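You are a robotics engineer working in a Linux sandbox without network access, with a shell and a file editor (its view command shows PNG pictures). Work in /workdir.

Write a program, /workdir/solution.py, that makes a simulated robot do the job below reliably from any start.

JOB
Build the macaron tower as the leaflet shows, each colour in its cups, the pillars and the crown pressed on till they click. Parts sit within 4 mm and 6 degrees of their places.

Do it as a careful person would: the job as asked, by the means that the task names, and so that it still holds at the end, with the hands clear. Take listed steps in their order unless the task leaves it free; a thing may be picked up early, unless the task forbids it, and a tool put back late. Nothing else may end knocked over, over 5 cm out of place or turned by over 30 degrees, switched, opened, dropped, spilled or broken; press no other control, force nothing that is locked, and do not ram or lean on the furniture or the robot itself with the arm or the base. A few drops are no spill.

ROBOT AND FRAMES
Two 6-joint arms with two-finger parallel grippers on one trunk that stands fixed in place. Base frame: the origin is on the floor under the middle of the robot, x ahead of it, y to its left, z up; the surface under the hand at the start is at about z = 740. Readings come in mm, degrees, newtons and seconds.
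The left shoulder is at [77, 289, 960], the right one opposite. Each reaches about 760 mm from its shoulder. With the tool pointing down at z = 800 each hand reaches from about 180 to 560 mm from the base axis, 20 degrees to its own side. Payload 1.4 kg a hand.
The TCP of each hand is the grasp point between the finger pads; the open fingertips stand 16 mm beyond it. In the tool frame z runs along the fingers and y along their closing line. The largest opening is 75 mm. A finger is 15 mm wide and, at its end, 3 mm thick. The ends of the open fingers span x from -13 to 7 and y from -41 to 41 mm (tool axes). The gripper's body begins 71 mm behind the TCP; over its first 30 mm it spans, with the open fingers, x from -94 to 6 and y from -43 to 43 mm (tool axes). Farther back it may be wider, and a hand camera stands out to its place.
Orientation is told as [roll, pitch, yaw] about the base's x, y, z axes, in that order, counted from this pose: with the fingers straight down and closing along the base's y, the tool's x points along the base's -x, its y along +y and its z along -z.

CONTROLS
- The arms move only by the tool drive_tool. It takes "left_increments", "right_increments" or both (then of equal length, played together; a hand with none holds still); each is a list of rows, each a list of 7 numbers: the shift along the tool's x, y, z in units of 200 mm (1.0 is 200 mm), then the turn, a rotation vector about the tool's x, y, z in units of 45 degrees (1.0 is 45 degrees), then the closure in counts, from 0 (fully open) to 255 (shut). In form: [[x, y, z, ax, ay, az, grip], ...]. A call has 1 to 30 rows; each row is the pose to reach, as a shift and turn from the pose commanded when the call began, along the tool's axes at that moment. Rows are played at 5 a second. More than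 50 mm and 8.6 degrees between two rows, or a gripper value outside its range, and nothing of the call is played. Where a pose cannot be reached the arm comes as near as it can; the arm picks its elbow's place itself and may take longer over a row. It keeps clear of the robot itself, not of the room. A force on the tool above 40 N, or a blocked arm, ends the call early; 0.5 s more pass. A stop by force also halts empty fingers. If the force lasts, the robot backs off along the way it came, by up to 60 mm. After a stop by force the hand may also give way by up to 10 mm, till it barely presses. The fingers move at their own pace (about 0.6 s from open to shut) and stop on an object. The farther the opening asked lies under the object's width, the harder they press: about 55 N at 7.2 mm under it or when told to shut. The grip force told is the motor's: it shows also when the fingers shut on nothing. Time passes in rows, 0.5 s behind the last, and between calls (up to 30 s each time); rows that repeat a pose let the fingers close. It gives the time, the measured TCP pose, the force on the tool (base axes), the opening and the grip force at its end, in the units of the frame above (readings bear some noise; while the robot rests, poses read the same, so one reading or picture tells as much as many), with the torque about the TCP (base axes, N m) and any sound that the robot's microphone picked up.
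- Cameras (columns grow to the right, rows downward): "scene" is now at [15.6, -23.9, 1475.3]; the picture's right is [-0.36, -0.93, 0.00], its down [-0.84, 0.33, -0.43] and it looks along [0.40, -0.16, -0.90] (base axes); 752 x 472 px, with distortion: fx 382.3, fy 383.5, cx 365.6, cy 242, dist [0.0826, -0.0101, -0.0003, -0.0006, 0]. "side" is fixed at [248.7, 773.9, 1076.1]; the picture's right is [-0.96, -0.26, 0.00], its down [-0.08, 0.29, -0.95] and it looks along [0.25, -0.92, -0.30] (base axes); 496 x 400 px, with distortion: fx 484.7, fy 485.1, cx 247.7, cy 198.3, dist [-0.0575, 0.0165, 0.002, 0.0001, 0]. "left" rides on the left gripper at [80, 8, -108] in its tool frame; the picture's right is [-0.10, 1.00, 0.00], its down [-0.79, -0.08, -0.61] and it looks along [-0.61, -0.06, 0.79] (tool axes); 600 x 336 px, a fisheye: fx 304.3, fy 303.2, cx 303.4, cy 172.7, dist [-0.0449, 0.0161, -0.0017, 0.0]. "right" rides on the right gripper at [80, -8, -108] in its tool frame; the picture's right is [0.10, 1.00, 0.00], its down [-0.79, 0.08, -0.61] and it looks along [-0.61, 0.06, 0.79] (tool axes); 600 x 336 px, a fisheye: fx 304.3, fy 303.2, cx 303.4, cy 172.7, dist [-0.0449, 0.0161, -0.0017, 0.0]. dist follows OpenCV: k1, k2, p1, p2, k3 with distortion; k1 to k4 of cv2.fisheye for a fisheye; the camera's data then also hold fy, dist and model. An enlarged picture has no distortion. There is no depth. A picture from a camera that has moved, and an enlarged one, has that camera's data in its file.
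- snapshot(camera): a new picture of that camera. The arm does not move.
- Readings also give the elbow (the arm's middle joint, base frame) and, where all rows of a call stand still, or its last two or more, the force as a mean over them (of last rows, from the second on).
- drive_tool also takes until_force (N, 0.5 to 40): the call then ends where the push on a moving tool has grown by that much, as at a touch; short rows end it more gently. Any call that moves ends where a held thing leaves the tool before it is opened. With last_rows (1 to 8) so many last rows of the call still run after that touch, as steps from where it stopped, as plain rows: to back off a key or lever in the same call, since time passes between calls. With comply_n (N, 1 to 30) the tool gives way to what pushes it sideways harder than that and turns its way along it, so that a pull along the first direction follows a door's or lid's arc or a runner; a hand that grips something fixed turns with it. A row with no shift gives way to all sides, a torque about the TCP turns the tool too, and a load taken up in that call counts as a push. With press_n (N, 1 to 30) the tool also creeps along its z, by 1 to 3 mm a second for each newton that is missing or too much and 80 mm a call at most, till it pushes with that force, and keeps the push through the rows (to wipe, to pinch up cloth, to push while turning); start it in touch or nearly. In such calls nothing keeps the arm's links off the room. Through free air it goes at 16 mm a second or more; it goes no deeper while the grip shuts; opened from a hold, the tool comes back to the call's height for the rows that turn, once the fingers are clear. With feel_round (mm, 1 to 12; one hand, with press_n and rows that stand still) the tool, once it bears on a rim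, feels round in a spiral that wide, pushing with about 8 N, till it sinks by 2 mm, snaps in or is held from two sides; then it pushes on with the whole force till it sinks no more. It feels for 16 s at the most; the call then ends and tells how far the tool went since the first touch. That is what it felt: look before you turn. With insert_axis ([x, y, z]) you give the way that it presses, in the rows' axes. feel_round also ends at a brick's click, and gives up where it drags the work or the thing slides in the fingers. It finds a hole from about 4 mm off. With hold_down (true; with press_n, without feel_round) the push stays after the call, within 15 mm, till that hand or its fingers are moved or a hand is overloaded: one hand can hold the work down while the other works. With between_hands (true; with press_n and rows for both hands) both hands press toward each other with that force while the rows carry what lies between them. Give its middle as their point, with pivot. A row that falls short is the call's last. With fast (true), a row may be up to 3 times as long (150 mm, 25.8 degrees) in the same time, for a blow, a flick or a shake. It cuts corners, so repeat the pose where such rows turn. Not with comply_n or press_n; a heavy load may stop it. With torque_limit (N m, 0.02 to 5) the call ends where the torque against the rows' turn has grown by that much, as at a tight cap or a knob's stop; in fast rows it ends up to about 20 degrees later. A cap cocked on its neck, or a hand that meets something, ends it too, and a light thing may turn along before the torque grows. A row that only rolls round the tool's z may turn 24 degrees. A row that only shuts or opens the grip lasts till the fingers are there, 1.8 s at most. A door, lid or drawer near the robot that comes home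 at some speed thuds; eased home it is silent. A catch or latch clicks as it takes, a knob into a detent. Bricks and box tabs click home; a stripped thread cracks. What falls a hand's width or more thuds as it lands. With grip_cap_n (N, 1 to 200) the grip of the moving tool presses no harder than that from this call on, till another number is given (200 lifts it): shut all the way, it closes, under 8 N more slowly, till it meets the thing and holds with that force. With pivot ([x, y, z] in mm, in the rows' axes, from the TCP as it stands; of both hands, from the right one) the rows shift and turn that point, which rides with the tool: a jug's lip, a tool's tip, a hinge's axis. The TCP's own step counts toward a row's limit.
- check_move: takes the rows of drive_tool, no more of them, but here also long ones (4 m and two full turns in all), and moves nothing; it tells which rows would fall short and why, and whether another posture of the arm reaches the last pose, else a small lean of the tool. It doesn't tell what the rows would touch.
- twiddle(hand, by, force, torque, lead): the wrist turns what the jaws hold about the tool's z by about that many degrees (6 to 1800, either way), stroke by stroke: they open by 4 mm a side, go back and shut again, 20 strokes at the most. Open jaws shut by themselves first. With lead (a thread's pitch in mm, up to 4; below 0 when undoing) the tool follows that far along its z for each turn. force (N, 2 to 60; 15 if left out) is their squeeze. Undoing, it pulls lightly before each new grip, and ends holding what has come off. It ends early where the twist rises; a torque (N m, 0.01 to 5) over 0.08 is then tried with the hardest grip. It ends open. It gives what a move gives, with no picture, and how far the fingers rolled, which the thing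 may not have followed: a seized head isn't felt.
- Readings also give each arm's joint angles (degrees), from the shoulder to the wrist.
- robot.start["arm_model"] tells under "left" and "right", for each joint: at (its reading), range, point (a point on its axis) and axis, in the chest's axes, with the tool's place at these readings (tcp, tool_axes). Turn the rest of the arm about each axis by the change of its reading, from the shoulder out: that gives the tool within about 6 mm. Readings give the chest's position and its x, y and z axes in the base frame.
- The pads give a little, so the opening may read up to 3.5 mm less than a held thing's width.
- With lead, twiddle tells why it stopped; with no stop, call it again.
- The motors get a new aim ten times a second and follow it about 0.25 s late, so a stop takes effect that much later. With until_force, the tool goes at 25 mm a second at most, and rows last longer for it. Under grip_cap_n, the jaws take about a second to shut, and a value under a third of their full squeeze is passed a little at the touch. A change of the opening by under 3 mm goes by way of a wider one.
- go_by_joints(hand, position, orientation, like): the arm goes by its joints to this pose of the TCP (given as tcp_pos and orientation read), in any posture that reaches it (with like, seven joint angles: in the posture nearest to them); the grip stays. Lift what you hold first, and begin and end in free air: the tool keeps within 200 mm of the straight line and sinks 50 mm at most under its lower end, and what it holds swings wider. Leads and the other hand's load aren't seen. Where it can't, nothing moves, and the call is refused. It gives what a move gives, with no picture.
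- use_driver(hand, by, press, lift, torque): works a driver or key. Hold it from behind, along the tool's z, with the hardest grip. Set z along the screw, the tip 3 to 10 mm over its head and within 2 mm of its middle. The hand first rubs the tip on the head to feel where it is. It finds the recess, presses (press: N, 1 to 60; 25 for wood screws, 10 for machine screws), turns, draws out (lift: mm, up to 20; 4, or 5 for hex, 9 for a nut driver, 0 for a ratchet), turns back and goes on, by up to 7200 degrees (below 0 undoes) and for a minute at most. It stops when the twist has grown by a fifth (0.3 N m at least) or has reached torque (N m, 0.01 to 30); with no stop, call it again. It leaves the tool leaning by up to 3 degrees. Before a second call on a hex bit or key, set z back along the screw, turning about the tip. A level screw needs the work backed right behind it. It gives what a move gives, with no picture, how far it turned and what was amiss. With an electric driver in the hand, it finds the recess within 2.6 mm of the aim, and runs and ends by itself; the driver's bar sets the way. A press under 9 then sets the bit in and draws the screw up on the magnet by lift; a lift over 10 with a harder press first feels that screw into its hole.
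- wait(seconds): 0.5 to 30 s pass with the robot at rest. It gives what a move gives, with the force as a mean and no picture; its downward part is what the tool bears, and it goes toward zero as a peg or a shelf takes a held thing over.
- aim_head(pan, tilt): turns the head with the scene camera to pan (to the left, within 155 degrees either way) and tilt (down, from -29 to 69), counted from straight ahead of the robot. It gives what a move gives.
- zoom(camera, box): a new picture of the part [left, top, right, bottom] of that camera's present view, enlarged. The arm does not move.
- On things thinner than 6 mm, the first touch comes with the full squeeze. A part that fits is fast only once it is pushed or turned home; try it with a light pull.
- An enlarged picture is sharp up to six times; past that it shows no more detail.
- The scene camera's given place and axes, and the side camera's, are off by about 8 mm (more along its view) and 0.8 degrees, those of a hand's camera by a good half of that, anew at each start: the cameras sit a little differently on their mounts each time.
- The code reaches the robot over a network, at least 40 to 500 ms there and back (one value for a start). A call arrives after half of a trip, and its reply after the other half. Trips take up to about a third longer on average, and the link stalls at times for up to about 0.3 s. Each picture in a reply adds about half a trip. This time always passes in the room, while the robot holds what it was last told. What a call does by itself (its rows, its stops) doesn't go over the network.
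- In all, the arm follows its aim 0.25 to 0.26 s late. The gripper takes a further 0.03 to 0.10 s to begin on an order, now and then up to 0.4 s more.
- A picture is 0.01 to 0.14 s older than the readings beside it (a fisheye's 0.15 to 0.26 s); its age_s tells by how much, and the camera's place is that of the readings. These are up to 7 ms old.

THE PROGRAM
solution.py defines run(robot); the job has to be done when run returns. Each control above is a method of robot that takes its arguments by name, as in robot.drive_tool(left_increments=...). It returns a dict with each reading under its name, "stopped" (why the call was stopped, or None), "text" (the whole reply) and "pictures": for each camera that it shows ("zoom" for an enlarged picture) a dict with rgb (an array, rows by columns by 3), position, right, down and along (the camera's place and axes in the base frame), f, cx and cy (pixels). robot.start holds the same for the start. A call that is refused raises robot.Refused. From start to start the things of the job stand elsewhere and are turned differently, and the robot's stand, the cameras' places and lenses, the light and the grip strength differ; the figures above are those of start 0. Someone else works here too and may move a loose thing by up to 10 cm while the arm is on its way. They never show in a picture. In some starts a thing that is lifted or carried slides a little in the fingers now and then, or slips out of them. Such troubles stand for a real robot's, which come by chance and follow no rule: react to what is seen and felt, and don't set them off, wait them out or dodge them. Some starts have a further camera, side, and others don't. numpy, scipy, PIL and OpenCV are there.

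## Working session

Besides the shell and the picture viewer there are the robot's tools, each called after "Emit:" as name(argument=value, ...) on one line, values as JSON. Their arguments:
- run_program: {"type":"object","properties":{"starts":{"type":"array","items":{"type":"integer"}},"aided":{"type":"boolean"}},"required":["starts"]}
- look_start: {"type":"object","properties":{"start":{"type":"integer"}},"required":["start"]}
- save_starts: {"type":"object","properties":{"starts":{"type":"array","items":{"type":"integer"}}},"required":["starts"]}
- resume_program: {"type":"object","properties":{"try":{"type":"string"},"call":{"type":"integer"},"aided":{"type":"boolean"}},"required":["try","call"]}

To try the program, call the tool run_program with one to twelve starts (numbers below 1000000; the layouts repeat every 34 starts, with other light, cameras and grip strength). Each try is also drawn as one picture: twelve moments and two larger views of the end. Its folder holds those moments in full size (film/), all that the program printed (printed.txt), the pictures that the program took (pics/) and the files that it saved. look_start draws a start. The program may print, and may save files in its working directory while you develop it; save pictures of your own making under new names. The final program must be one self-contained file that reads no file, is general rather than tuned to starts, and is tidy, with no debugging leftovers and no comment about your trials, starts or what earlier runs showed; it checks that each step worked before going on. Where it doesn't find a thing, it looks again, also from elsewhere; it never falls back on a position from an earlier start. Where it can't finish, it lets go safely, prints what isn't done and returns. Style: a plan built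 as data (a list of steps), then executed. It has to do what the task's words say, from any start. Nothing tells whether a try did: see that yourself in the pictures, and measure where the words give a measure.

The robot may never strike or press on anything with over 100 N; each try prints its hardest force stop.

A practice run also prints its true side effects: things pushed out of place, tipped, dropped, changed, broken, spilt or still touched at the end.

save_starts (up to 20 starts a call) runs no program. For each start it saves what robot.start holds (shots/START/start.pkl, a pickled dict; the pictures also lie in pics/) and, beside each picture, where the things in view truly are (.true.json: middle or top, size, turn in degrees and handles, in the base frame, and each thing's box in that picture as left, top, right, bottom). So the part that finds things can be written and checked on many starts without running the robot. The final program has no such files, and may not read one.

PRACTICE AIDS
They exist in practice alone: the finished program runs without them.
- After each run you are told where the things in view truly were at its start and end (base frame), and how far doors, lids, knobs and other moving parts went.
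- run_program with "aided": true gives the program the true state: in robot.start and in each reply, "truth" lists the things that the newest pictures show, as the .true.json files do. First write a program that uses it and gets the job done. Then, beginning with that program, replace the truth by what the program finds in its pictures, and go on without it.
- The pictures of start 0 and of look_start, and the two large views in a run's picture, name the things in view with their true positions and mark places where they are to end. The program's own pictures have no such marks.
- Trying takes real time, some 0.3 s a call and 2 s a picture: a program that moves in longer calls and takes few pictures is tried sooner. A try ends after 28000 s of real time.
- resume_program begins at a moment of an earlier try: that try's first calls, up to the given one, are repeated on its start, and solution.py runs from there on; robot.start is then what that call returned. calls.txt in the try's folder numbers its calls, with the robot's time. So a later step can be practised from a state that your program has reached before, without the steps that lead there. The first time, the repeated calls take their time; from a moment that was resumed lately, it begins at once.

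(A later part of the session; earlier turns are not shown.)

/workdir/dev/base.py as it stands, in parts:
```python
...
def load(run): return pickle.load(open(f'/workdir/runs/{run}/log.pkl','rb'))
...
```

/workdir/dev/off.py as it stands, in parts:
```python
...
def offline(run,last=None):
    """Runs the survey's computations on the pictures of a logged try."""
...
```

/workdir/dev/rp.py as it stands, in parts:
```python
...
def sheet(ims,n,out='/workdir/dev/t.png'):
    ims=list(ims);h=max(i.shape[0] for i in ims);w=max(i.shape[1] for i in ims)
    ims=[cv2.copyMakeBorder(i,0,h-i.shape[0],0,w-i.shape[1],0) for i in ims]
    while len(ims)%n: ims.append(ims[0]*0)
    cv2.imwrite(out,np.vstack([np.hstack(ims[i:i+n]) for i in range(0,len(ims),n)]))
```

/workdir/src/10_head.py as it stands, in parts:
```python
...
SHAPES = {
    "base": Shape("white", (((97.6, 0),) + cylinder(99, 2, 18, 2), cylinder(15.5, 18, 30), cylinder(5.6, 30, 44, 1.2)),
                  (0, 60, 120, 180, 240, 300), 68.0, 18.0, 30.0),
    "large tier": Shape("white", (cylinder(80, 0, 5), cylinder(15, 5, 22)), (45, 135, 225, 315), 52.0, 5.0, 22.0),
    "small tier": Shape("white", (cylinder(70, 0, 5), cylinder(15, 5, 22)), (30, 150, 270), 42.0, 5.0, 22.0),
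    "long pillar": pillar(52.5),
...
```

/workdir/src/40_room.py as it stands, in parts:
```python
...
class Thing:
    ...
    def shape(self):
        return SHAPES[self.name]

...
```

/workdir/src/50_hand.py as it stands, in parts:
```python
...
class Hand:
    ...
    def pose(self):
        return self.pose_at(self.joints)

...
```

```bash
cd /workdir && cat src/30_view.py
```

```text
# ---------------------------------------------------------------------------------------------- pictures

# Tints as (log red/green, log blue/green), with the table's own tint as the point of reference.
TINT = {name: np.array(tint) for name, tint in {
    "table": (-0.15, 0.10), "white": (0.03, -0.08), "gold": (0.25, -0.83), "pink": (0.50, 0.12),
    "yellow": (0.14, -0.84), "green": (-0.22, -0.56), "brown": (0.35, -0.31), "purple": (0.25, 0.37),
    "blue": (-0.42, 0.21)}.items()}
GOLDEN = {"gold", "yellow", "brown"}


def least_likeness(colour):
    """Gold mirrors what is round it, and so may look faint."""
    return 0.15 if colour == "gold" else 0.3


def finger_outline(opening):
    """The two fingers' outlines as the hand camera sees them, in tool axes."""
    one = np.array([(7, 16.0, -32), (7, 12.7, -24), (7, 9.3, -16), (7, 6.8, -8), (7, 5.5, 0), (7, 4.15, 8),
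                    (7, 2.85, 15), (7, 2.4, 16), (7, 0, 16), (-2.5, 0, 16), (-6.2, 0, 13), (-10.9, 0, 8),
                    (-17.7, 0, 0), (-24.7, 0, -10), (-30.9, 0, -20), (-37.3, 0, -30)]) + [0, opening / 2, 0]
    return one, one * [1, -1, 1]


def tints(rgb):
    logs = np.log(rgb + 4)
    return np.stack([logs[..., 0] - logs[..., 1], logs[..., 2] - logs[..., 1]], -1)


class View:
    """A hand camera's picture, with the camera's calibrated pose."""

    def __init__(self, picture, hand):
        self.hand, self.joints, self.opening = hand, hand.joints, hand.opening
        self.place()
        self.focal = np.array([picture["f"], picture.get("fy", picture["f"])])
        self.centre = np.array([picture["cx"], picture["cy"]])
        self.bend = picture["dist"] if picture.get("model") == "fisheye" else None
        self.rgb = cv2.GaussianBlur(picture["rgb"].astype(np.float32), (0, 0), 0.8)
        self.shape = self.rgb.shape[:2]
        self.hand_mask = self.mask_hand()

    @property
    def value(self):
        return self.rgb.max(-1)

    def place(self):
        self.tool = self.hand.pose_at(self.joints)
        self.camera = self.tool @ self.hand.mount

    def fisheye_gain(self, angle):
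        return 1 + sum(k * angle ** (2 * i + 2) for i, k in enumerate(self.bend))

    def project(self, points, camera=None):
        local = (camera or self.camera).local(points)
        if self.bend is None:
            return local[..., :2] / np.maximum(local[..., 2:], 1.0) * self.focal + self.centre
        off = np.hypot(local[..., 0], local[..., 1]) + 1e-9
        angle = np.minimum(np.arctan2(off, local[..., 2]), 1.6)
        return local[..., :2] * (angle * self.fisheye_gain(angle) / off)[..., None] * self.focal + self.centre

    def rays(self, pixels):
        xy = (np.asarray(pixels, float) - self.centre) / self.focal
        if self.bend is None:
            return unit(np.concatenate([xy, np.ones_like(xy[..., :1])], -1)) @ self.camera.R.T
        angle = bent = np.linalg.norm(xy, axis=-1, keepdims=True) + 1e-9
        for _ in range(5):
            angle = bent / self.fisheye_gain(angle)
        return np.concatenate([xy * np.sin(angle) / bent, np.cos(angle)], -1) @ self.camera.R.T

    def on_level(self, pixels, z):
        rays = self.rays(pixels)
        return self.camera.p + rays * (z - self.camera.p[2]) / np.minimum(rays[..., 2:], -1e-3)

    def shows(self, point):
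        column, row = self.project(point)
        return (0 < column < self.shape[1] and 0 < row < self.shape[0]
                and flat_distance(point, self.camera.p) < 2.2 * (self.camera.p[2] - point[2])
                and self.hand.room.is_in_sight(self.camera.p, point))

    def scale(self, point):
        """Pixels for each mm at a point."""
        across = unit(np.cross(point - self.camera.p, self.camera.R[:, 1]))
        return float(np.linalg.norm(self.project(point + across) - self.project(point)))

    def sample(self, image, pixels, outside=0.0):
        return map_coordinates(image, [pixels[..., 1], pixels[..., 0]], order=1, cval=outside, output=float)

    def measure(self, colour, rgb):
        """Two measures of a colour. The likeness is 1 on that colour, 0 on white or on the table and less on other
        colours. The strength grows in step with the colour's share of a pixel, so it is true to edges."""
        origin = TINT["table" if colour in ("blue", "white") else "white"]
        span = np.linalg.norm(TINT[colour] - origin)
        way, origin = (TINT[colour] - origin) / span, origin + self.hand.cast
        offset = tints(rgb) - origin
        aside = np.maximum(np.abs(offset @ [way[1], -way[0]]) - 0.2 * span, 0)
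        likeness = np.maximum(np.minimum(offset @ way, span) - aside, -0.5 * span) / span
        return likeness, ((rgb[..., ::2] + 4) * np.exp(-origin) - rgb[..., 1:2] - 4) @ way

    def likeness(self, colour):
        return self.measure(colour, self.rgb)[0].astype(np.float32)

    def mask_hand(self):
        mask, margin = np.zeros(self.shape, np.uint8), self.focal[0] / 110
        for side, outline in zip((1, -1), finger_outline(self.opening)):
            root = np.array([(-48, 0, -45), (-60, 0, -60), (7, 0, -60), (7, 30, -60), (7, 27, -46)])
            root = (root + [0, self.opening / 2, 0]) * [1, side, 1]
            self.paint(mask, [self.project(self.tool.at(np.vstack([outline, root])))], margin)
        palm = [(7, y, -56) for y in np.linspace(-62, 62, 9)] + [(30, y, -100) for y in np.linspace(62, -62, 9)]
        self.paint(mask, [self.project(self.tool.at(palm))], margin)
        mask[self.value < 10] = 1
        return mask

    def paint(self, mask, borders, margin=0.0, value=1):
        """Marks the area between the borders, and a margin of so many pixels round it."""
        borders = [np.round(np.clip(border, -4000, 4000)).astype(np.int32) for border in borders]
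        cv2.fillPoly(mask, borders, value)
        if margin > 0.5:
            cv2.polylines(mask, borders, True, value, 2 * round(margin))

    def far_to_near(self, pieces):
        """The pieces in an order in which each may cover those before it."""
        plates = sorted((piece for piece in pieces if piece.is_plate), key=lambda plate: -plate.radius)

        def key(piece):
            foot = next((plate for plate in plates if flat_distance(plate.pose.p, piece.pose.p) < plate.radius), piece)
            return -flat_distance(self.camera.p, foot.pose.p), piece.level, -flat_distance(self.camera.p, piece.pose.p)

        return sorted(pieces, key=key)

    def hidden(self, scene=(), piece=None):
        """Where a piece of a scene cannot be made out: behind the hand or other pieces, or before its like."""
        mask, in_front = np.zeros(self.shape, np.uint8), piece is None
        for other in scene:
            if other is piece:
                in_front = True
            elif in_front or other.colour == piece.colour or {other.colour, piece.colour} <= GOLDEN:
                doubt = 0.5 if other.solid is RING or piece and np.array_equal(other.pose.p, piece.pose.p) else 1.5
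                self.paint(mask, other.borders(self), doubt * self.focal[0] / np.linalg.norm(other.pose.p - self.camera.p))
            else:
                self.paint(mask, other.borders(self), 0, 0)
        return mask | self.hand_mask


# ---------------------------------------------------------------------------------------------- outlines

@functools.lru_cache(maxsize=None)
def cloud(solid):
    ring = circle(96 if solid[0][0] > 50 else 48)
    return np.vstack([ring * radius + UP * z for radius, z in solid])


class Piece:
    """One solid of a part, or the ring of one of its cups."""

    def __init__(self, colour, solid, pose, level):
        self.colour, self.solid, self.pose, self.level = colour, solid, pose, level
        self.points, self.radius, self.drawn = pose.at(cloud(solid)), max(r for r, _ in solid), None
        self.is_plate = self.radius > 50

    def moved(self, motion):
        return Piece(self.colour, self.solid, motion @ self.pose, self.level)

    def hole(self, view):
        """The edge of what shows through a ring, and the ring's outward directions there."""
        eye, ways = self.pose.local(view.camera.p), circle(32)
        steep = ways @ eye - CUP_INNER > eye[2] * (CUP_LIP - CUP_INNER) / CUP_HEIGHT
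        return self.pose.at(np.where(steep[:, None], ways * CUP_LIP + UP * CUP_HEIGHT, ways * CUP_INNER)), ways

    def borders(self, view):
        if self.drawn is None:
            self.drawn = [cv2.convexHull(view.project(self.points).astype(np.float32))[:, 0]]
            if self.solid is RING:
                self.drawn.append(view.project(self.hole(view)[0]))
        return self.drawn

    def edges(self, view):
        """Points along its edges, and the edges' outward normals in the picture."""
        count = 36 if self.solid is RING else 96 if self.is_plate else 72 if self.solid is MACARON else 48
        points, normals = silhouette(view, self.points, count)
        if self.solid is not RING:
            return points, normals
        inner, ways = self.hole(view)
        tangents = unit(view.project(inner + np.cross(UP, ways) @ self.pose.R.T) - view.project(inner))
        return np.vstack([points, inner]), np.vstack([normals, tangents[:, ::-1] * [1, -1]])


def pieces_of(name, pose):
    shape, level = SHAPES[name], pose.p[2]
    pieces = [Piece("gold" if solid[0][0] < 10 else shape.colour, solid, pose, level + solid[0][1])
              for solid in shape.solids]
    if shape.colour == "white":
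        pieces += [Piece("gold", RING, pose @ Pose(middle), level + 0.5) for middle in cup_places(name)]
    return pieces


def cup_places(name):
    shape = SHAPES[name]
    return [toward(angle) * shape.cup_circle + UP * shape.floor for angle in shape.cups]


def silhouette(view, points, count):
    """Points along the outline of a convex cloud, and the outline's outward normals in the picture."""
    pixels = view.project(points)
    order = cv2.convexHull(pixels.astype(np.float32), returnPoints=False)[:, 0]
    order = np.r_[order, order[0]]
    length = np.r_[0, np.cumsum(np.linalg.norm(np.diff(pixels[order], axis=0), axis=1))]
    at = np.linspace(0, length[-1], count, endpoint=False)

    def along(values, where):
        return np.stack([np.interp(where % (length[-1] + 1e-9), length, v) for v in values[order].T], -1)

    step = length[-1] / count / 3
    tangents = unit(along(pixels, at + step) - along(pixels, at - step))
    normals = tangents[:, ::-1] * [1, -1]
    if np.sum(normals * (along(pixels, at) - pixels.mean(0))) < 0:
        normals = -normals
    return along(points, at), normals


def find_edges(view, colour, pixels, normals, reach, hidden):
    """Looks along each normal for the place where the colour ends. Gives the offsets, and which can be seen
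    and which were found."""
    steps = np.arange(-reach - 3, reach + 3.1, 0.5)
    line = pixels[:, None] + steps[:, None] * normals[:, None]
    like, strength = view.measure(colour, np.stack([view.sample(view.rgb[..., k], line) for k in range(3)], -1))
    blocked = view.sample(hidden, line, 1.0) > 0
    slope = strength[:, 3:-5] - strength[:, 5:-3]
    usable = (like[:, :-8] > np.maximum(like[:, 8:] + 0.25, least_likeness(colour))) & ~blocked[:, 4:-4] & ~blocked[:, 8:]
    steps = steps[4:-4]
    merit = slope / (np.abs(strength[:, :-8]) + 10) * (1 - 0.3 * (steps / steps[-1]) ** 2)
    peaks = (slope[:, 1:-1] >= slope[:, :-2]) & (slope[:, 1:-1] >= slope[:, 2:])
    usable[:, 1:-1] &= peaks
    best = np.argmax(np.where(usable, merit, -1)[:, 1:-1], axis=1) + 1
    rows = np.arange(len(best))
    before, peak, after = (slope[rows, best + k] for k in (-1, 0, 1))
    offsets = steps[best] + 0.5 * np.clip(0.5 * (before - after) / (before - 2 * peak + after - 1e-9), -1, 1)
    return offsets, ~blocked[:, blocked.shape[1] // 2], usable[rows, best]


def trace_edges(view, pieces, others, reach):
    """For each point on the pieces' edges: the point, its normal, how far off the picture has that edge, whether
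    it ought to show, whether it does, and whether it is a ring's."""
    found, scene = [], view.far_to_near(pieces + others)
    for piece in pieces:
        if piece.colour != "white" or piece.is_plate:
            points, normals = piece.edges(view)
            offsets, visible, shown = find_edges(view, piece.colour, view.project(points), normals, reach,
                                                 view.hidden(scene, piece))
            keep = shown | (piece.colour != "white")
            found.append([v[keep] for v in (points, normals, offsets, visible, shown,
                                            np.full(len(points), piece.solid is RING))])
    return [np.concatenate(values) for values in zip(*found)]


@dataclass
class Fit:
    pose: Pose
    visible: int = 0              # how many of the outline's points ought to show
    count: int = 0                # at how many of them an edge lies
    information: np.ndarray = None

    @property
    def share(self):
        return self.count / max(self.visible, self.count, 1)

    @property
    def good(self):
        return self.share > 0.6 and self.count > 14


def fit_outline(view, pieces, guess, spread, others=(), reach=5.0, axes=np.eye(3)):
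    """Moves pieces that stand at a guessed pose onto the picture's edges. spread says how far the place (3) and
    the turn (3) may lie from the guess, along the given axes; the other pieces stay where they are."""
    scale, pose, fit = view.scale(guess.p), guess, Fit(guess)
    noise = 0.5 + 0.25 * scale
    root = block_diag(axes, axes, 1) / np.maximum(np.r_[spread, 0.4], 1e-3)
    prior = root @ root.T
    for span in (reach, reach, reach / 2, 1.5, 1.2):
        motion = pose @ guess.inverse()
        moved = [piece.moved(motion) for piece in pieces]
        points, normals, offsets, visible, shown, ring = trace_edges(view, moved, list(others), max(2.0, span * scale))
        if shown.sum() < 10:
            return Fit(guess, visible.sum())
        points, normals, offsets = points[shown], normals[shown], offsets[shown]
        pixels, local = view.project(points), pose.local(points)
        slopes = np.stack([np.sum((view.project(pose.nudged(0.01 * way).at(local)) - pixels) * normals, 1) / 0.01
                           for way in np.eye(6)] + [ring[shown]], -1)
        pull = prior @ np.r_[pose.change_to(guess), 0]
        change = np.zeros(7)
        for width in (4, 2, 1, 1, 1):
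            weights = 1 / (1 + ((offsets - slopes @ change) / (width * noise)) ** 2) / (2 * noise) ** 2
            information = slopes.T @ (slopes * weights[:, None])
            change = np.linalg.solve(information + prior, slopes.T @ (weights * offsets) + pull)
        pose = pose.nudged(change)
        count = int(np.sum(np.abs(offsets - slopes @ change) < 1.6 * noise))
        information = information[:6, :6] - np.outer(information[6, :6], information[6, :6]) / (information + prior)[6, 6]
        fit = Fit(pose, visible.sum(), count, information)
    return fit


def fit_part(view, name, guess, spread, others=(), reach=5.0, axes=np.eye(3)):
    return fit_outline(view, pieces_of(name, guess), guess, spread, others, reach, axes)


def nominal_mount(hand):
    side = SIDE[hand]
    along, right = unit(np.array([-0.609, 0.0605 * side, 0.791])), np.array([0.0975 * side, 0.995, 0.0])
    right = unit(right - along * (right @ along))
    return Pose([80, -8 * side, -108], np.array([right, np.cross(along, right), along]).T)


def fit_mount(view, mount):
    """The camera's true place on the hand, from where the open fingers show; and the fit's error in pixels."""
    dark = view.value < np.mean(np.percentile(view.value, [12, 70]))
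    distance = np.where(dark, 0.5 - distance_transform_edt(dark), distance_transform_edt(~dark) - 0.5)
    distance = cv2.GaussianBlur(distance, (0, 0), 0.7)
    points = np.vstack([np.linspace(a, b, 4, endpoint=False) for outline in finger_outline(view.opening)
                        for a, b in zip(outline, outline[1:])])

    def misses(change):
        return view.sample(distance, view.project(points, mount.nudged(change)), 10.0)

    grid = (np.r_[shift, 0, 0, 0] for shift in itertools.product(range(-12, 13, 3), repeat=3))
    start = min(grid, key=lambda change: np.minimum(np.abs(misses(change)), 10).sum())
    change = least_squares(lambda x: np.r_[misses(x) / 2, x[:3] / 5, x[3:] / 0.08], start,
                           loss="soft_l1", f_scale=0.5).x
    return mount.nudged(change), float(np.median(np.abs(misses(change))))
```

```bash
cd /workdir && cat dev/base.py dev/map.py; for s in 12 29; do echo == $s; grep -n -E "STEP|take|DRAG|dragged|TROUBLE" runs/029_start$s/notes.txt | tail -22 | cut -c1-170; done
```

```text
import glob,pickle,json,sys
exec("".join(open(f).read() for f in sorted(glob.glob("/workdir/src/*.py"))+["/workdir/dev/wrap.py"]))
def outline_of(view,n,p):
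    P=pieces_of(n,p);pts,N,o,vis,sh,r=trace_edges(view,P,[],2.0);return p.local(pts[vis|sh]),N[vis|sh]
np.set_printoptions(precision=2,suppress=True,linewidth=200)
def load(run): return pickle.load(open(f'/workdir/runs/{run}/log.pkl','rb'))
def truth(s):
    T={}
    for f in glob.glob(f'/workdir/shots/{s%34}/pics/*.true.json'):
        for t in json.load(open(f))['things']: T[(t['name'],tuple(t['centre']))]=t
    return [(n.replace(' display macaron','').replace('tower ',''),Pose([*c[:2],t['foot_top_z'][0]],about_z(t['yaw']))) for (n,c),t in T.items()]
def readpose(l,h): return Pose(l[h+'_tcp_pos'],Rotation.from_euler('xyz',l[h+'_orientation'],degrees=True).as_matrix()@TOOL_DOWN)
def pic(e): return list(e['r']['pictures'].values())[0]
def draw(view,items,im=None):
    im=view.rgb[...,::-1].astype('u1').copy() if im is None else im
    for n,p in items:
        P,N=outline_of(view,n,p)
        for u in view.project(p.at(P)):
            if abs(u).max()<3000: cv2.circle(im,(int(u[0]*8),int(u[1]*8)),7,(0,0,255),-1,cv2.LINE_AA,3)
    return im
def include(name):
    exec(open(f'/workdir/dev/{name}.py').read().split("\nif __name__")[0],globals())
# map.py RUN[:call]... : the model of the room from above
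exec(open('/workdir/dev/base.py').read());include('see')
COL=dict(pink=(180,130,255),yellow=(0,220,255),green=(80,200,100),brown=(40,70,120),purple=(200,80,150),blue=(230,150,50),gold=(0,150,200),white=(235,235,235))
def builder(run,call=None):
    S=pickle.load(open(f'/workdir/runs/{run}/states.pkl','rb'));s=S[call or max(S)];b=Builder(FakeRobot(dict(s['readings'])));load_state(b,s);return b,s
def plan_view(b,k=.62):
    im=np.full((int(720*k),int(1270*k),3),255,'u1');u=lambda p:(int((470-p[1])*k),int((870-p[0])*k));r=b.room
    sq=np.array([(1,1),(1,-1),(-1,-1),(-1,1)])
    for P,half,c in((r.table,r.table_half,(220,190,160)),(r.tray,TRAY_HALF,(200,210,210))): cv2.fillPoly(im,[np.array([u(p) for p in P.at(np.c_[sq*half,np.zeros(4)])])],c)
    cv2.fillPoly(im,[np.array([u(p) for p in r.leaflet.at(np.c_[sq*[LEAFLET_DEPTH/2,LEAFLET_HALF_WIDTH]+[LEAFLET_DEPTH/2,0],np.zeros(4)])])],(150,150,150))
    for h in SIDE:
        for R in(690,740): cv2.circle(im,u(SHOULDER[h]),int(R*k),(0,0,255) if h=='left' else (255,0,0),1)
    for t in sorted(r.things,key=lambda t:t.pose.p[2]):
        cv2.circle(im,u(t.pose.p),int(t.shape.radius*k),COL[t.shape.colour],-1);cv2.circle(im,u(t.pose.p),int(t.shape.radius*k),(0,0,0),1)
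        d=min(flat_distance(t.pose.p,SHOULDER[h]) for h in SIDE)
        if d>670: cv2.putText(im,'%d'%d,u(t.pose.p+[25,15,0]),0,.4,(0,0,0),1)
    return im
if __name__=='__main__':
    ims=[]
    for a in sys.argv[1:]:
        run,_,c=a.partition(':');b,s=builder(run,int(c) if c else None);im=plan_view(b);cv2.putText(im,a,(5,15),0,.5,(0,0,0),1);ims.append(im)
    sheet(ims,2)
== 12
247:[352] STEP 12 ('press', 'short pillar', 'large tier') t 727.3
248:[352]  take short pillar [ 487.5 -394.1  740. ] right lean 0 cost 3.3 -> [ 472.1 -244.2  847.5]
264:[372] STEP 13 ('stack', 'small tier', 'short pillar') t 765.4
265:[372]  DRAG small tier [ 709.2 -642.1  739.9] right lean 50 cost 4.6 -> [ 664.2 -616.1  739.9]
271:[384]   dragged to [ 690.  -631.6  743.9]
272:[384]  DRAG small tier [ 690.  -631.6  743.9] right lean 42 cost 1.5 -> [ 644.9 -605.6  743.9]
278:[394]   dragged to [ 675.7 -614.5  743.4]
279:[394]  DRAG small tier [ 675.7 -614.5  743.4] right lean 42 cost 1.5 -> [ 640.8 -587.7  743.4]
285:[404]   dragged to [ 662.1 -603.   743.7]
286:[404]  take small tier [ 662.1 -603.   743.7] right lean 45 cost 21.2 -> [ 439. -512.  740.]
296:[420]  take small tier [ 448.5 -518.   746.9] right lean 0 cost 3.1 -> [ 474.1 -243.7  885.2]
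310:[438] STEP 14 ('fill', 'purple', 'small tier', 30) t 915.6
311:[438]  take purple [563.6 -99.4 738.9] right lean 20 cost 4.9 -> [ 497.8 -280.8  890.9]
325:[455] STEP 15 ('fill', 'purple', 'small tier', 150) t 945.9
326:[455]  take purple [534.2  89.3 743.4] right lean 30 cost 9.3 -> [ 491.5 -205.3  889.3]
333:[467]   !! TROUBLE in glide : a pose is out of reach
334:[467]   !! TROUBLE in glide : a pose is out of reach
335:[467]   !! TROUBLE in glide : a pose is out of reach
336:[467]   !! TROUBLE in glide : a pose is out of reach
337:[467]   !! TROUBLE in glide : a pose is out of reach
338:[467]   !! TROUBLE in glide : a pose is out of reach
339:[467]   !! TROUBLE in glide : a pose is out of reach
== 29
196:[308] STEP 7 ('stack', 'large tier', 'long pillar') t 683.9
197:[308]  take large tier [ 439.  -404.8  740.1] right lean 0 cost 2.7 -> [ 516.2 -110.3  823.6]
212:[327] STEP 8 ('fill', 'green', 'large tier', 45) t 730.4
213:[327]  take green [387.2 198.9 743.4] right lean 30 cost 20.5 -> [ 552.4 -145.8  829. ]
229:[349] STEP 9 ('fill', 'brown', 'large tier', 135) t 771.6
230:[349]  take brown [375.3  -8.  739.9] right lean 30 cost 5.2 -> [550.9 -74.2 829.7]
243:[365] STEP 10 ('fill', 'green', 'large tier', 225) t 800.8
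244:[365]  DRAG green [776.7 139.8 739.8] left lean 63 cost 7.1 -> [750.8 150.5 739.8]
250:[376]   dragged to [757.8 145.  737.8]
251:[376]  DRAG green [757.8 145.  737.8] left lean 57 cost 2.0 -> [731.9 155.7 737.8]
257:[386]   dragged to [745.  147.7 738.4]
258:[386]  DRAG green [745.  147.7 738.4] left lean 50 cost 1.8 -> [733.  168.5 738.4]
264:[395]   dragged to [739.4 152.4 738.5]
265:[395]  take brown [566.7 162.4 744.3] left lean 0 cost 6.3 -> [355. -36. 740.]
279:[417]  take green [739.4 152.4 738.5] left lean 49 cost 16.5 -> [ 355. -204.  740.]
286:[430]   !! TROUBLE in glide : a pose is out of reach
287:[430]   !! TROUBLE in glide : a pose is out of reach
288:[430]   !! TROUBLE in glide : a pose is out of reach
289:[430]   !! TROUBLE in glide : a pose is out of reach
290:[430]   !! TROUBLE in glide : a pose is out of reach
291:[430]   !! TROUBLE in glide : a pose is out of reach
292:[430]   !! TROUBLE in glide : a pose is out of reach
```

```bash
cd /workdir && python3 dev/map.py 029_start11 029_start21 029_start23 029_start29 && ls -la dev/t.png
```

```text
-rw-r--r-- 1 agent agent 99974 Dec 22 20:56 dev/t.png
```

View /workdir/dev/t.png

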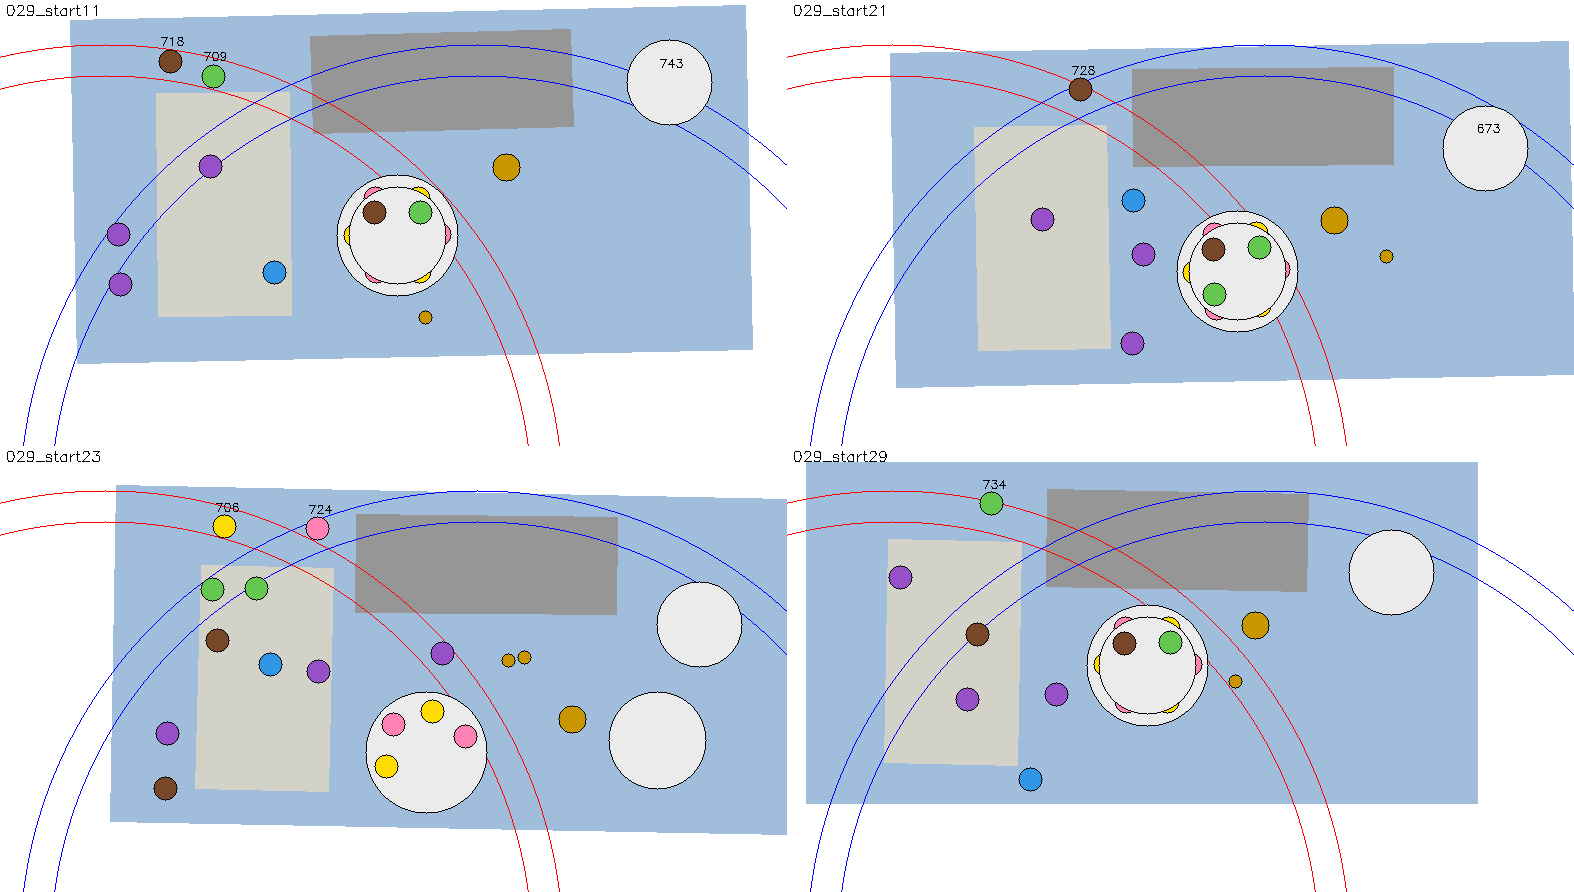

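```bash
cd /workdir && cat dev/see.py | head -40; python3 - <<'E'
import cv2,numpy as np
ims=[cv2.imread(f'/workdir/shots/{s}/pics/000_scene.png') for s in (23,16)]
cv2.imwrite('/workdir/dev/t.png',np.hstack(ims))
E
python3 - <<'E'
import pickle
for r in ('029_start23','029_start16'):
    S=pickle.load(open(f'/workdir/runs/{r}/states.pkl','rb'));s=S[min(S)]
    print(r,[(n,p[0].round()) for n,p,h in s['things'] if 'pillar' in n or n=='crown'])
E
grep -n -E "pillar" runs/029_start16/notes.txt | cut -c1-150
```

```text
# usage: see.py RUN call [call...]  : pictures of a try with the model drawn in
exec(open('/workdir/dev/off.py').read())
src=open('/workdir/dev/full.py').read();exec(src[src.index('def pz'):src.index('STATES={}')])
class FakeRobot:
    def __init__(s,start): s.start=start
_L={}
def state_at(run,call):
    if run not in _L: _L[run]=load(run),pickle.load(open(f'/workdir/runs/{run}/views.pkl','rb'))
    L,V=_L[run];s=V[call];b=Builder(FakeRobot(dict(s['readings'])));load_state(b,s)
    e=L[call];h=[h for h in b.hands if h.name==e['k']['camera']][0]
    v=View(unpack(pic(e)),h)
    if h.load: h.load.pose=v.tool@h.hold
    return b,v,e
def annotated(run,call,k=1.5):
    b,v,e=state_at(run,call)
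    im=cv2.resize(v.rgb[...,::-1].clip(0,255).astype('u1'),None,fx=k,fy=k,interpolation=cv2.INTER_CUBIC)
    for t in b.room.things:
        if v.camera.local(t.pose.p)[2]>0:
            for u in (v.project(t.pose.at(outline_of(v,t.name,t.pose)[0]))+.5)*k-.5:
                if abs(u).max()<3000: cv2.circle(im,(int(u[0]*8),int(u[1]*8)),6,(0,0,255),-1,cv2.LINE_AA,3)
    r=b.room;sq=np.array([(1,1),(1,-1),(-1,-1),(-1,1),(1,1)])
    for P,half,z in ((r.tray,TRAY_HALF,TRAY_RIM),(r.table,r.table_half,0)):
        if P is not None:
            pts=P.at(np.c_[np.vstack([np.linspace(a,c,40) for a,c in zip(sq,sq[1:])])*half,np.full(160,z)])
            for u in (v.project(pts)+.5)*k-.5:
                if abs(u).max()<3000: cv2.circle(im,(int(u[0]*8),int(u[1]*8)),8,(0,200,0),-1,cv2.LINE_AA,3)
    cv2.putText(im,f'{run} {call}',(5,18),0,.55,(0,255,255),1);return im
if __name__=='__main__' and len(sys.argv)>2:
    ims=[];run=None
    for a in sys.argv[1:]:
        if '_' in a: run=a
        else: ims.append(annotated(run,int(a),1.25))
    sheet(ims,min(2,len(ims)))
029_start23 [('crown', array([ 428., -454.,  740.])), ('short pillar', array([ 528., -376.,  740.])), ('long pillar', array([ 524., -346.,  740.]))]
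029_start16 [('long pillar', array([ 330., -232.,  740.])), ('crown', array([ 563., -374.,  740.])), ('short pillar', array([ 521., -297.,  740.]))]
159:[281] STEP 6 ('press', 'long pillar', 'base') t 550.1
160:[281]  take long pillar [ 329.5 -232.4  740.2] right lean 0 cost 0.6 -> [ 444.6 -202.4  773.2]
162:[286]   located long pillar [ 0.6 -2.8  1.9  0. ]
175:[300]   VERDICT long pillar [ 1.  -0.4 -0.1] 0.95 52
176:[300] STEP 7 ('stack', 'large tier', 'long pillar') t 585.9
284:[448] STEP 12 ('press', 'short pillar', 'large tier') t 865.0
285:[448]  take short pillar [ 521.1 -297.3  740. ] right lean 0 cost 2.5 -> [ 445.8 -201.7  847. ]
287:[452]   located short pillar [-1.9 -3.8  0.4 -0. ]
303:[472]   VERDICT short pillar [ 1.2 -0.  -1.3] 1.00 48
304:[472] STEP 13 ('stack', 'small tier', 'short pillar') t 913.4
```

View /workdir/dev/t.png

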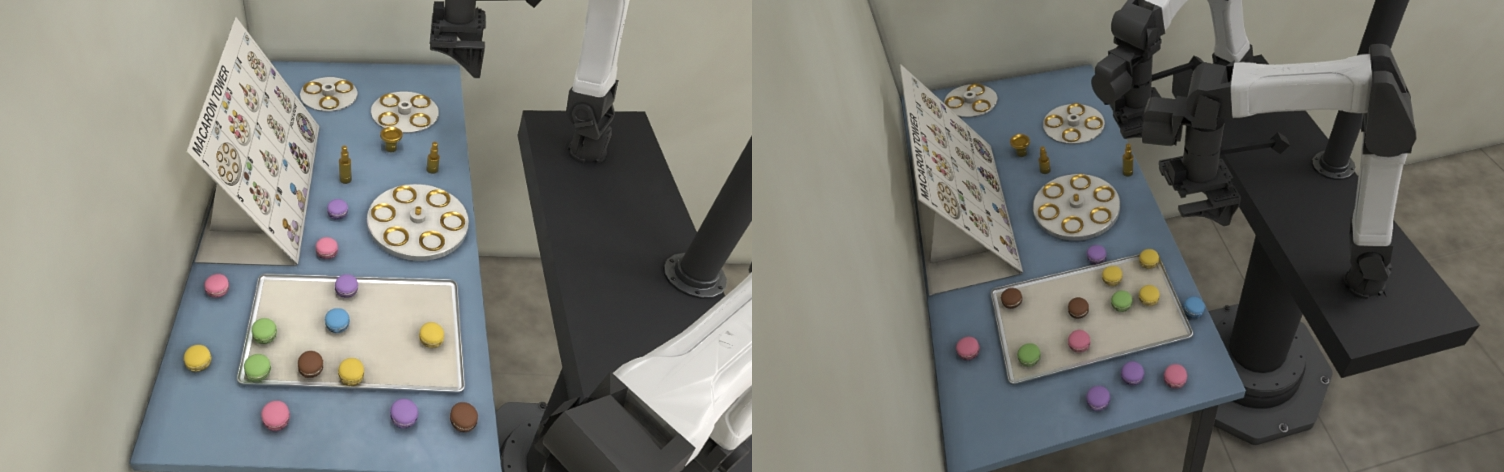

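```bash
cd /workdir && cat dev/off.py; ls dev; ls runs | tr '\n' ' '
```

```text
exec(open('/workdir/dev/rp.py').read())
def unpack(p): return {**p,'rgb':cv2.imdecode(np.frombuffer(p['rgb'],'u1'),1)} if isinstance(p['rgb'],bytes) else p
def offline(run,last=None):
    """Runs the survey's computations on the pictures of a logged try."""
    L=load(run);rd=dict(L[0]['r']);room=Room();H={h:Hand(None,h,rd,room) for h in SIDE};H['left'].other,H['right'].other=H['right'],H['left']
    views=[];shots=[];S=[];seen=set()
    for i,e in enumerate(L[1:],1):
        rd.update({k:v for k,v in e['r'].items() if k.startswith(('left_','right_'))})
        if e['c'] in('zoom','snapshot'):
            h=e['k']['camera'];hand=H[h];v=View(unpack(list(e['r']['pictures'].values())[0]),hand);v.call=i
            if e['k'].get('box')==FINGER_BOX and h not in seen: hand.mount,err=fit_mount(v,hand.mount)
            elif e['c']=='snapshot' and (last is None or i<=last):
                if h not in seen: hand.cast=colour_cast(v);seen.add(h)
                views.append(v);f=sight_base(v)
                if f:
                    if not room.things: room.things.append(Thing('base',Pose([*f.pose.p[:2],TABLE],about_z(f.pose.yaw))))
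                    S.append((v,room.things[0],f));calibrate(room,S,views) if sum(s[0].hand is hand for s in S) in(1,5) else 0
            else: shots.append(v)
    calibrate(room,S,views)
    for _ in range(2):
        find_furniture(room,views);find_missing(room,views);S=list(sightings_of(room,views));calibrate(room,S,views)
    find_furniture(room,views);room.unexplored_top=TABLE
    for v in shots: v.place()
    return room,H,views,shots,S
def versus(room,s):
    T=truth(s);P=[(min((t for t in room.things if t.name==n),key=lambda t:flat_distance(t.pose.p,p.p)).pose.p,p.p,n) for n,p in T if room.all(n)]
    A,B=np.array([p[0] for p in P]),np.array([p[1] for p in P])
    x=least_squares(lambda x:((A-A.mean(0))@about_z(x[2]).T+A.mean(0)+[x[0],x[1],0]-B)[:,:2].ravel(),np.zeros(3),loss='soft_l1')
    return x.x,x.fun.reshape(-1,2),[p[2] for p in P]
a.txt
a1.py
a10.py
a11.py
a12.py
a13.py
a14.py
a15.py
a16.py
a2.py
a3.py
a4.py
a5.py
a6.py
a7.py
a8.py
a9.py
b.txt
b1.py
b10.py
b2.py
b3.py
b4.py
b5.py
b6.py
b7.py
b8.py
b9.py
base.py
c1.py
c2.py
c3.py
c31.pkl
c4.py
cal.pkl
cal0.pkl
calls.py
cfg.py
d1.py
d10.py
d11.py
d12.py
d13.py
d2.py
d3.py
d4.py
d5.py
d6.py
d7.py
d8.py
d9.py
e1.py
e2.py
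e3.py
e4.py
e5.py
e6.py
e7.py
e8.py
e9.py
ed.py
exp1.py
exp2.py
far.py
fin.py
fing.pkl
full.py
kin0.py
l010.py
leaflet.png
lib0.py
m0.png
m1.png
m4.png
map.py
more.py
o1.txt
off.py
oval.py
oval2.py
p1.py
p2.py
p3.py
p4.py
p5.py
p6.py
p7.py
p8.py
pl.py
pl_022_start11:384.txt
pl_022_start16:107.txt
pl_022_start24:111.txt
pl_022_start27:369.txt
pl_022_start29:90.txt
pl_022_start6:328.txt
pl_a.txt
pl_b.txt
reach.py
rp.py
s1.png
see.py
sheet.py
summ.py
t.png
t1.png
t2.png
tail.py
tile.py
tr.py
vis0.py
wrap.py
x.py
x1.py
003_start0 004_start0 005_start11 006_start0 007_start0 008_start0 009_start0 010_start0 010_start1 010_start4 011_start0 011_start31 012_start24 012_start31 013_start31 014_start31 015_start0 015_start31 016_start0 016_start31 017_start0 017_start14 017_start31 018_start0 019_start31 020_start0 020_start1 020_start2 020_start31 020_start4 020_start8 021_start11 021_start12 021_start16 021_start17 021_start21 021_start23 021_start24 021_start3 021_start4 021_start5 021_start6 021_start7 022_start0 022_start11 022_start16 022_start24 022_start27 022_start29 022_start6 022_start8 023_start0 024_start29 025_start29 026_start29 027_start29 028_start29 029_start11 029_start12 029_start16 029_start21 029_start23 029_start24 029_start27 029_start29 
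```

```bash
cd /workdir && cat > dev/g1.py <<'E'
# g1.py RUN : gold candidates of the survey
exec(open('/workdir/dev/off.py').read())
run=sys.argv[1];S=pickle.load(open(f'/workdir/runs/{run}/states.pkl','rb'));last=min(S)
_ex=examine
def examine(room,views,name,guess,source):
    r=_ex(room,views,name,guess,source)
    if SHAPES[name].colour=='gold' and r[1]>-1: print(name,'guess',guess.p[:2].round(),'view',source.call,'->',r[0].p[:2].round(),'%.2f'%r[1])
    return r
room,H,views,shots,_=offline(run,last)
print([(t.name,t.pose.p.round()) for t in room.things if t.shape.colour=='gold'],[v.call for v in views])
ims=[cv2.putText(v.rgb[...,::-1].astype('u1').copy(),str(v.call),(5,18),0,.55,(0,255,255),1) for v in views if v.hand.name=='right']
sheet(ims,3)
E
time python3 dev/g1.py 029_start23
```

```text
crown guess [ 398. -476.] view 4 -> [ 399. -474.] -0.45
crown guess [ 408. -488.] view 4 -> [ 399. -473.] -0.41
crown guess [ 394. -456.] view 13 -> [ 398. -471.] -0.46
crown guess [ 392. -465.] view 15 -> [ 396. -470.] -0.07
crown guess [ 401. -482.] view 15 -> [ 397. -471.] -0.11
crown guess [ 428. -468.] view 20 -> [ 428. -474.] 0.54
crown guess [ 439. -499.] view 26 -> [ 428. -475.] 0.72
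crown guess [ 419. -444.] view 32 -> [ 427. -473.] 0.72
crown guess [ 447. -510.] view 36 -> [ 432. -483.] -0.34
long pillar guess [ 498. -380.] view 4 -> [ 507. -383.] -0.25
long pillar guess [ 514. -388.] view 4 -> [ 507. -383.] -0.26
long pillar guess [ 518. -375.] view 6 -> [ 506. -379.] 0.26
long pillar guess [ 495. -380.] view 10 -> [ 506. -381.] -0.32
long pillar guess [ 516. -385.] view 10 -> [ 509. -383.] -0.38
long pillar guess [ 486. -356.] view 13 -> [ 504. -375.] -0.57
long pillar guess [ 503. -373.] view 13 -> [ 505. -376.] -0.53
long pillar guess [ 489. -367.] view 15 -> [ 504. -379.] 0.24
long pillar guess [ 503. -381.] view 15 -> [ 505. -381.] 0.04
long pillar guess [ 487. -382.] view 18 -> [ 495. -390.] -0.53
long pillar guess [ 502. -397.] view 18 -> [ 496. -391.] -0.51
long pillar guess [ 539. -379.] view 20 -> [ 544. -377.] -0.54
long pillar guess [ 557. -376.] view 20 -> [ 545. -377.] -0.55
long pillar guess [ 553. -358.] view 22 -> [ 556. -354.] -0.48
long pillar guess [ 571. -349.] view 22 -> [ 558. -353.] -0.50
long pillar guess [ 512. -352.] view 26 -> [ 519. -363.] -0.13
long pillar guess [ 531. -373.] view 26 -> [ 520. -364.] 0.13
long pillar guess [ 332. -384.] view 28 -> [ 331. -398.] -0.34
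long pillar guess [ 330. -413.] view 28 -> [ 331. -402.] -0.32
long pillar guess [ 522. -369.] view 28 -> [ 519. -364.] 0.21
long pillar guess [ 516. -348.] view 30 -> [ 518. -366.] 0.24
long pillar guess [ 521. -390.] view 30 -> [ 518. -369.] 0.48
long pillar guess [ 332. -385.] view 30 -> [ 334. -375.] -0.87
long pillar guess [ 546. -383.] view 36 -> [ 535. -372.] -0.58
long pillar guess [ 517. -330.] view 38 -> [ 525. -356.] -0.76
short pillar guess [ 319. -394.] view 4 -> [ 322. -394.] -0.31
short pillar guess [ 326. -402.] view 4 -> [ 322. -394.] -0.32
short pillar guess [ 511. -386.] view 4 -> [ 505. -380.] -0.17
short pillar guess [ 527. -394.] view 4 -> [ 521. -385.] 0.53
short pillar guess [ 500. -369.] view 13 -> [ 505. -378.] -0.17
short pillar guess [ 393. -453.] view 13 -> [ 397. -462.] -0.83
short pillar guess [ 314. -384.] view 15 -> [ 321. -393.] 0.18
short pillar guess [ 319. -398.] view 15 -> [ 321. -394.] 0.18
short pillar guess [ 513. -408.] view 18 -> [ 508. -403.] -0.72
short pillar guess [ 352. -387.] view 20 -> [ 353. -386.] -0.77
short pillar guess [ 358. -384.] view 20 -> [ 353. -386.] -0.78
short pillar guess [ 553. -376.] view 20 -> [ 559. -375.] -0.69
short pillar guess [ 571. -373.] view 20 -> [ 561. -375.] -0.69
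short pillar guess [ 567. -351.] view 22 -> [ 575. -346.] -0.63
short pillar guess [ 585. -341.] view 22 -> [ 578. -345.] -0.68
short pillar guess [ 333. -391.] view 26 -> [ 338. -406.] 0.19
short pillar guess [ 338. -414.] view 26 -> [ 339. -408.] 0.17
short pillar guess [ 546. -391.] view 26 -> [ 540. -383.] -0.91
short pillar guess [ 333. -378.] view 28 -> [ 333. -403.] 0.78
short pillar guess [ 525. -423.] view 30 -> [ 516. -409.] -0.33
short pillar guess [ 333. -377.] view 30 -> [ 328. -401.] 0.55
short pillar guess [ 348. -424.] view 36 -> [ 339. -409.] -0.13
short pillar guess [ 567. -406.] view 36 -> [ 557. -396.] -0.75
short pillar guess [ 332. -378.] view 38 -> [ 344. -395.] 0.03
[('short pillar', array([ 339., -384.,  740.])), ('crown', array([ 429., -454.,  740.])), ('long pillar', array([ 525., -346.,  740.]))] [4, 6, 8, 10, 13, 15, 18, 20, 22, 26, 28, 30, 32, 34, 36, 38, 40, 42, 44]
real	0m27.081s
user	0m27.528s
sys	0m0.258s
```

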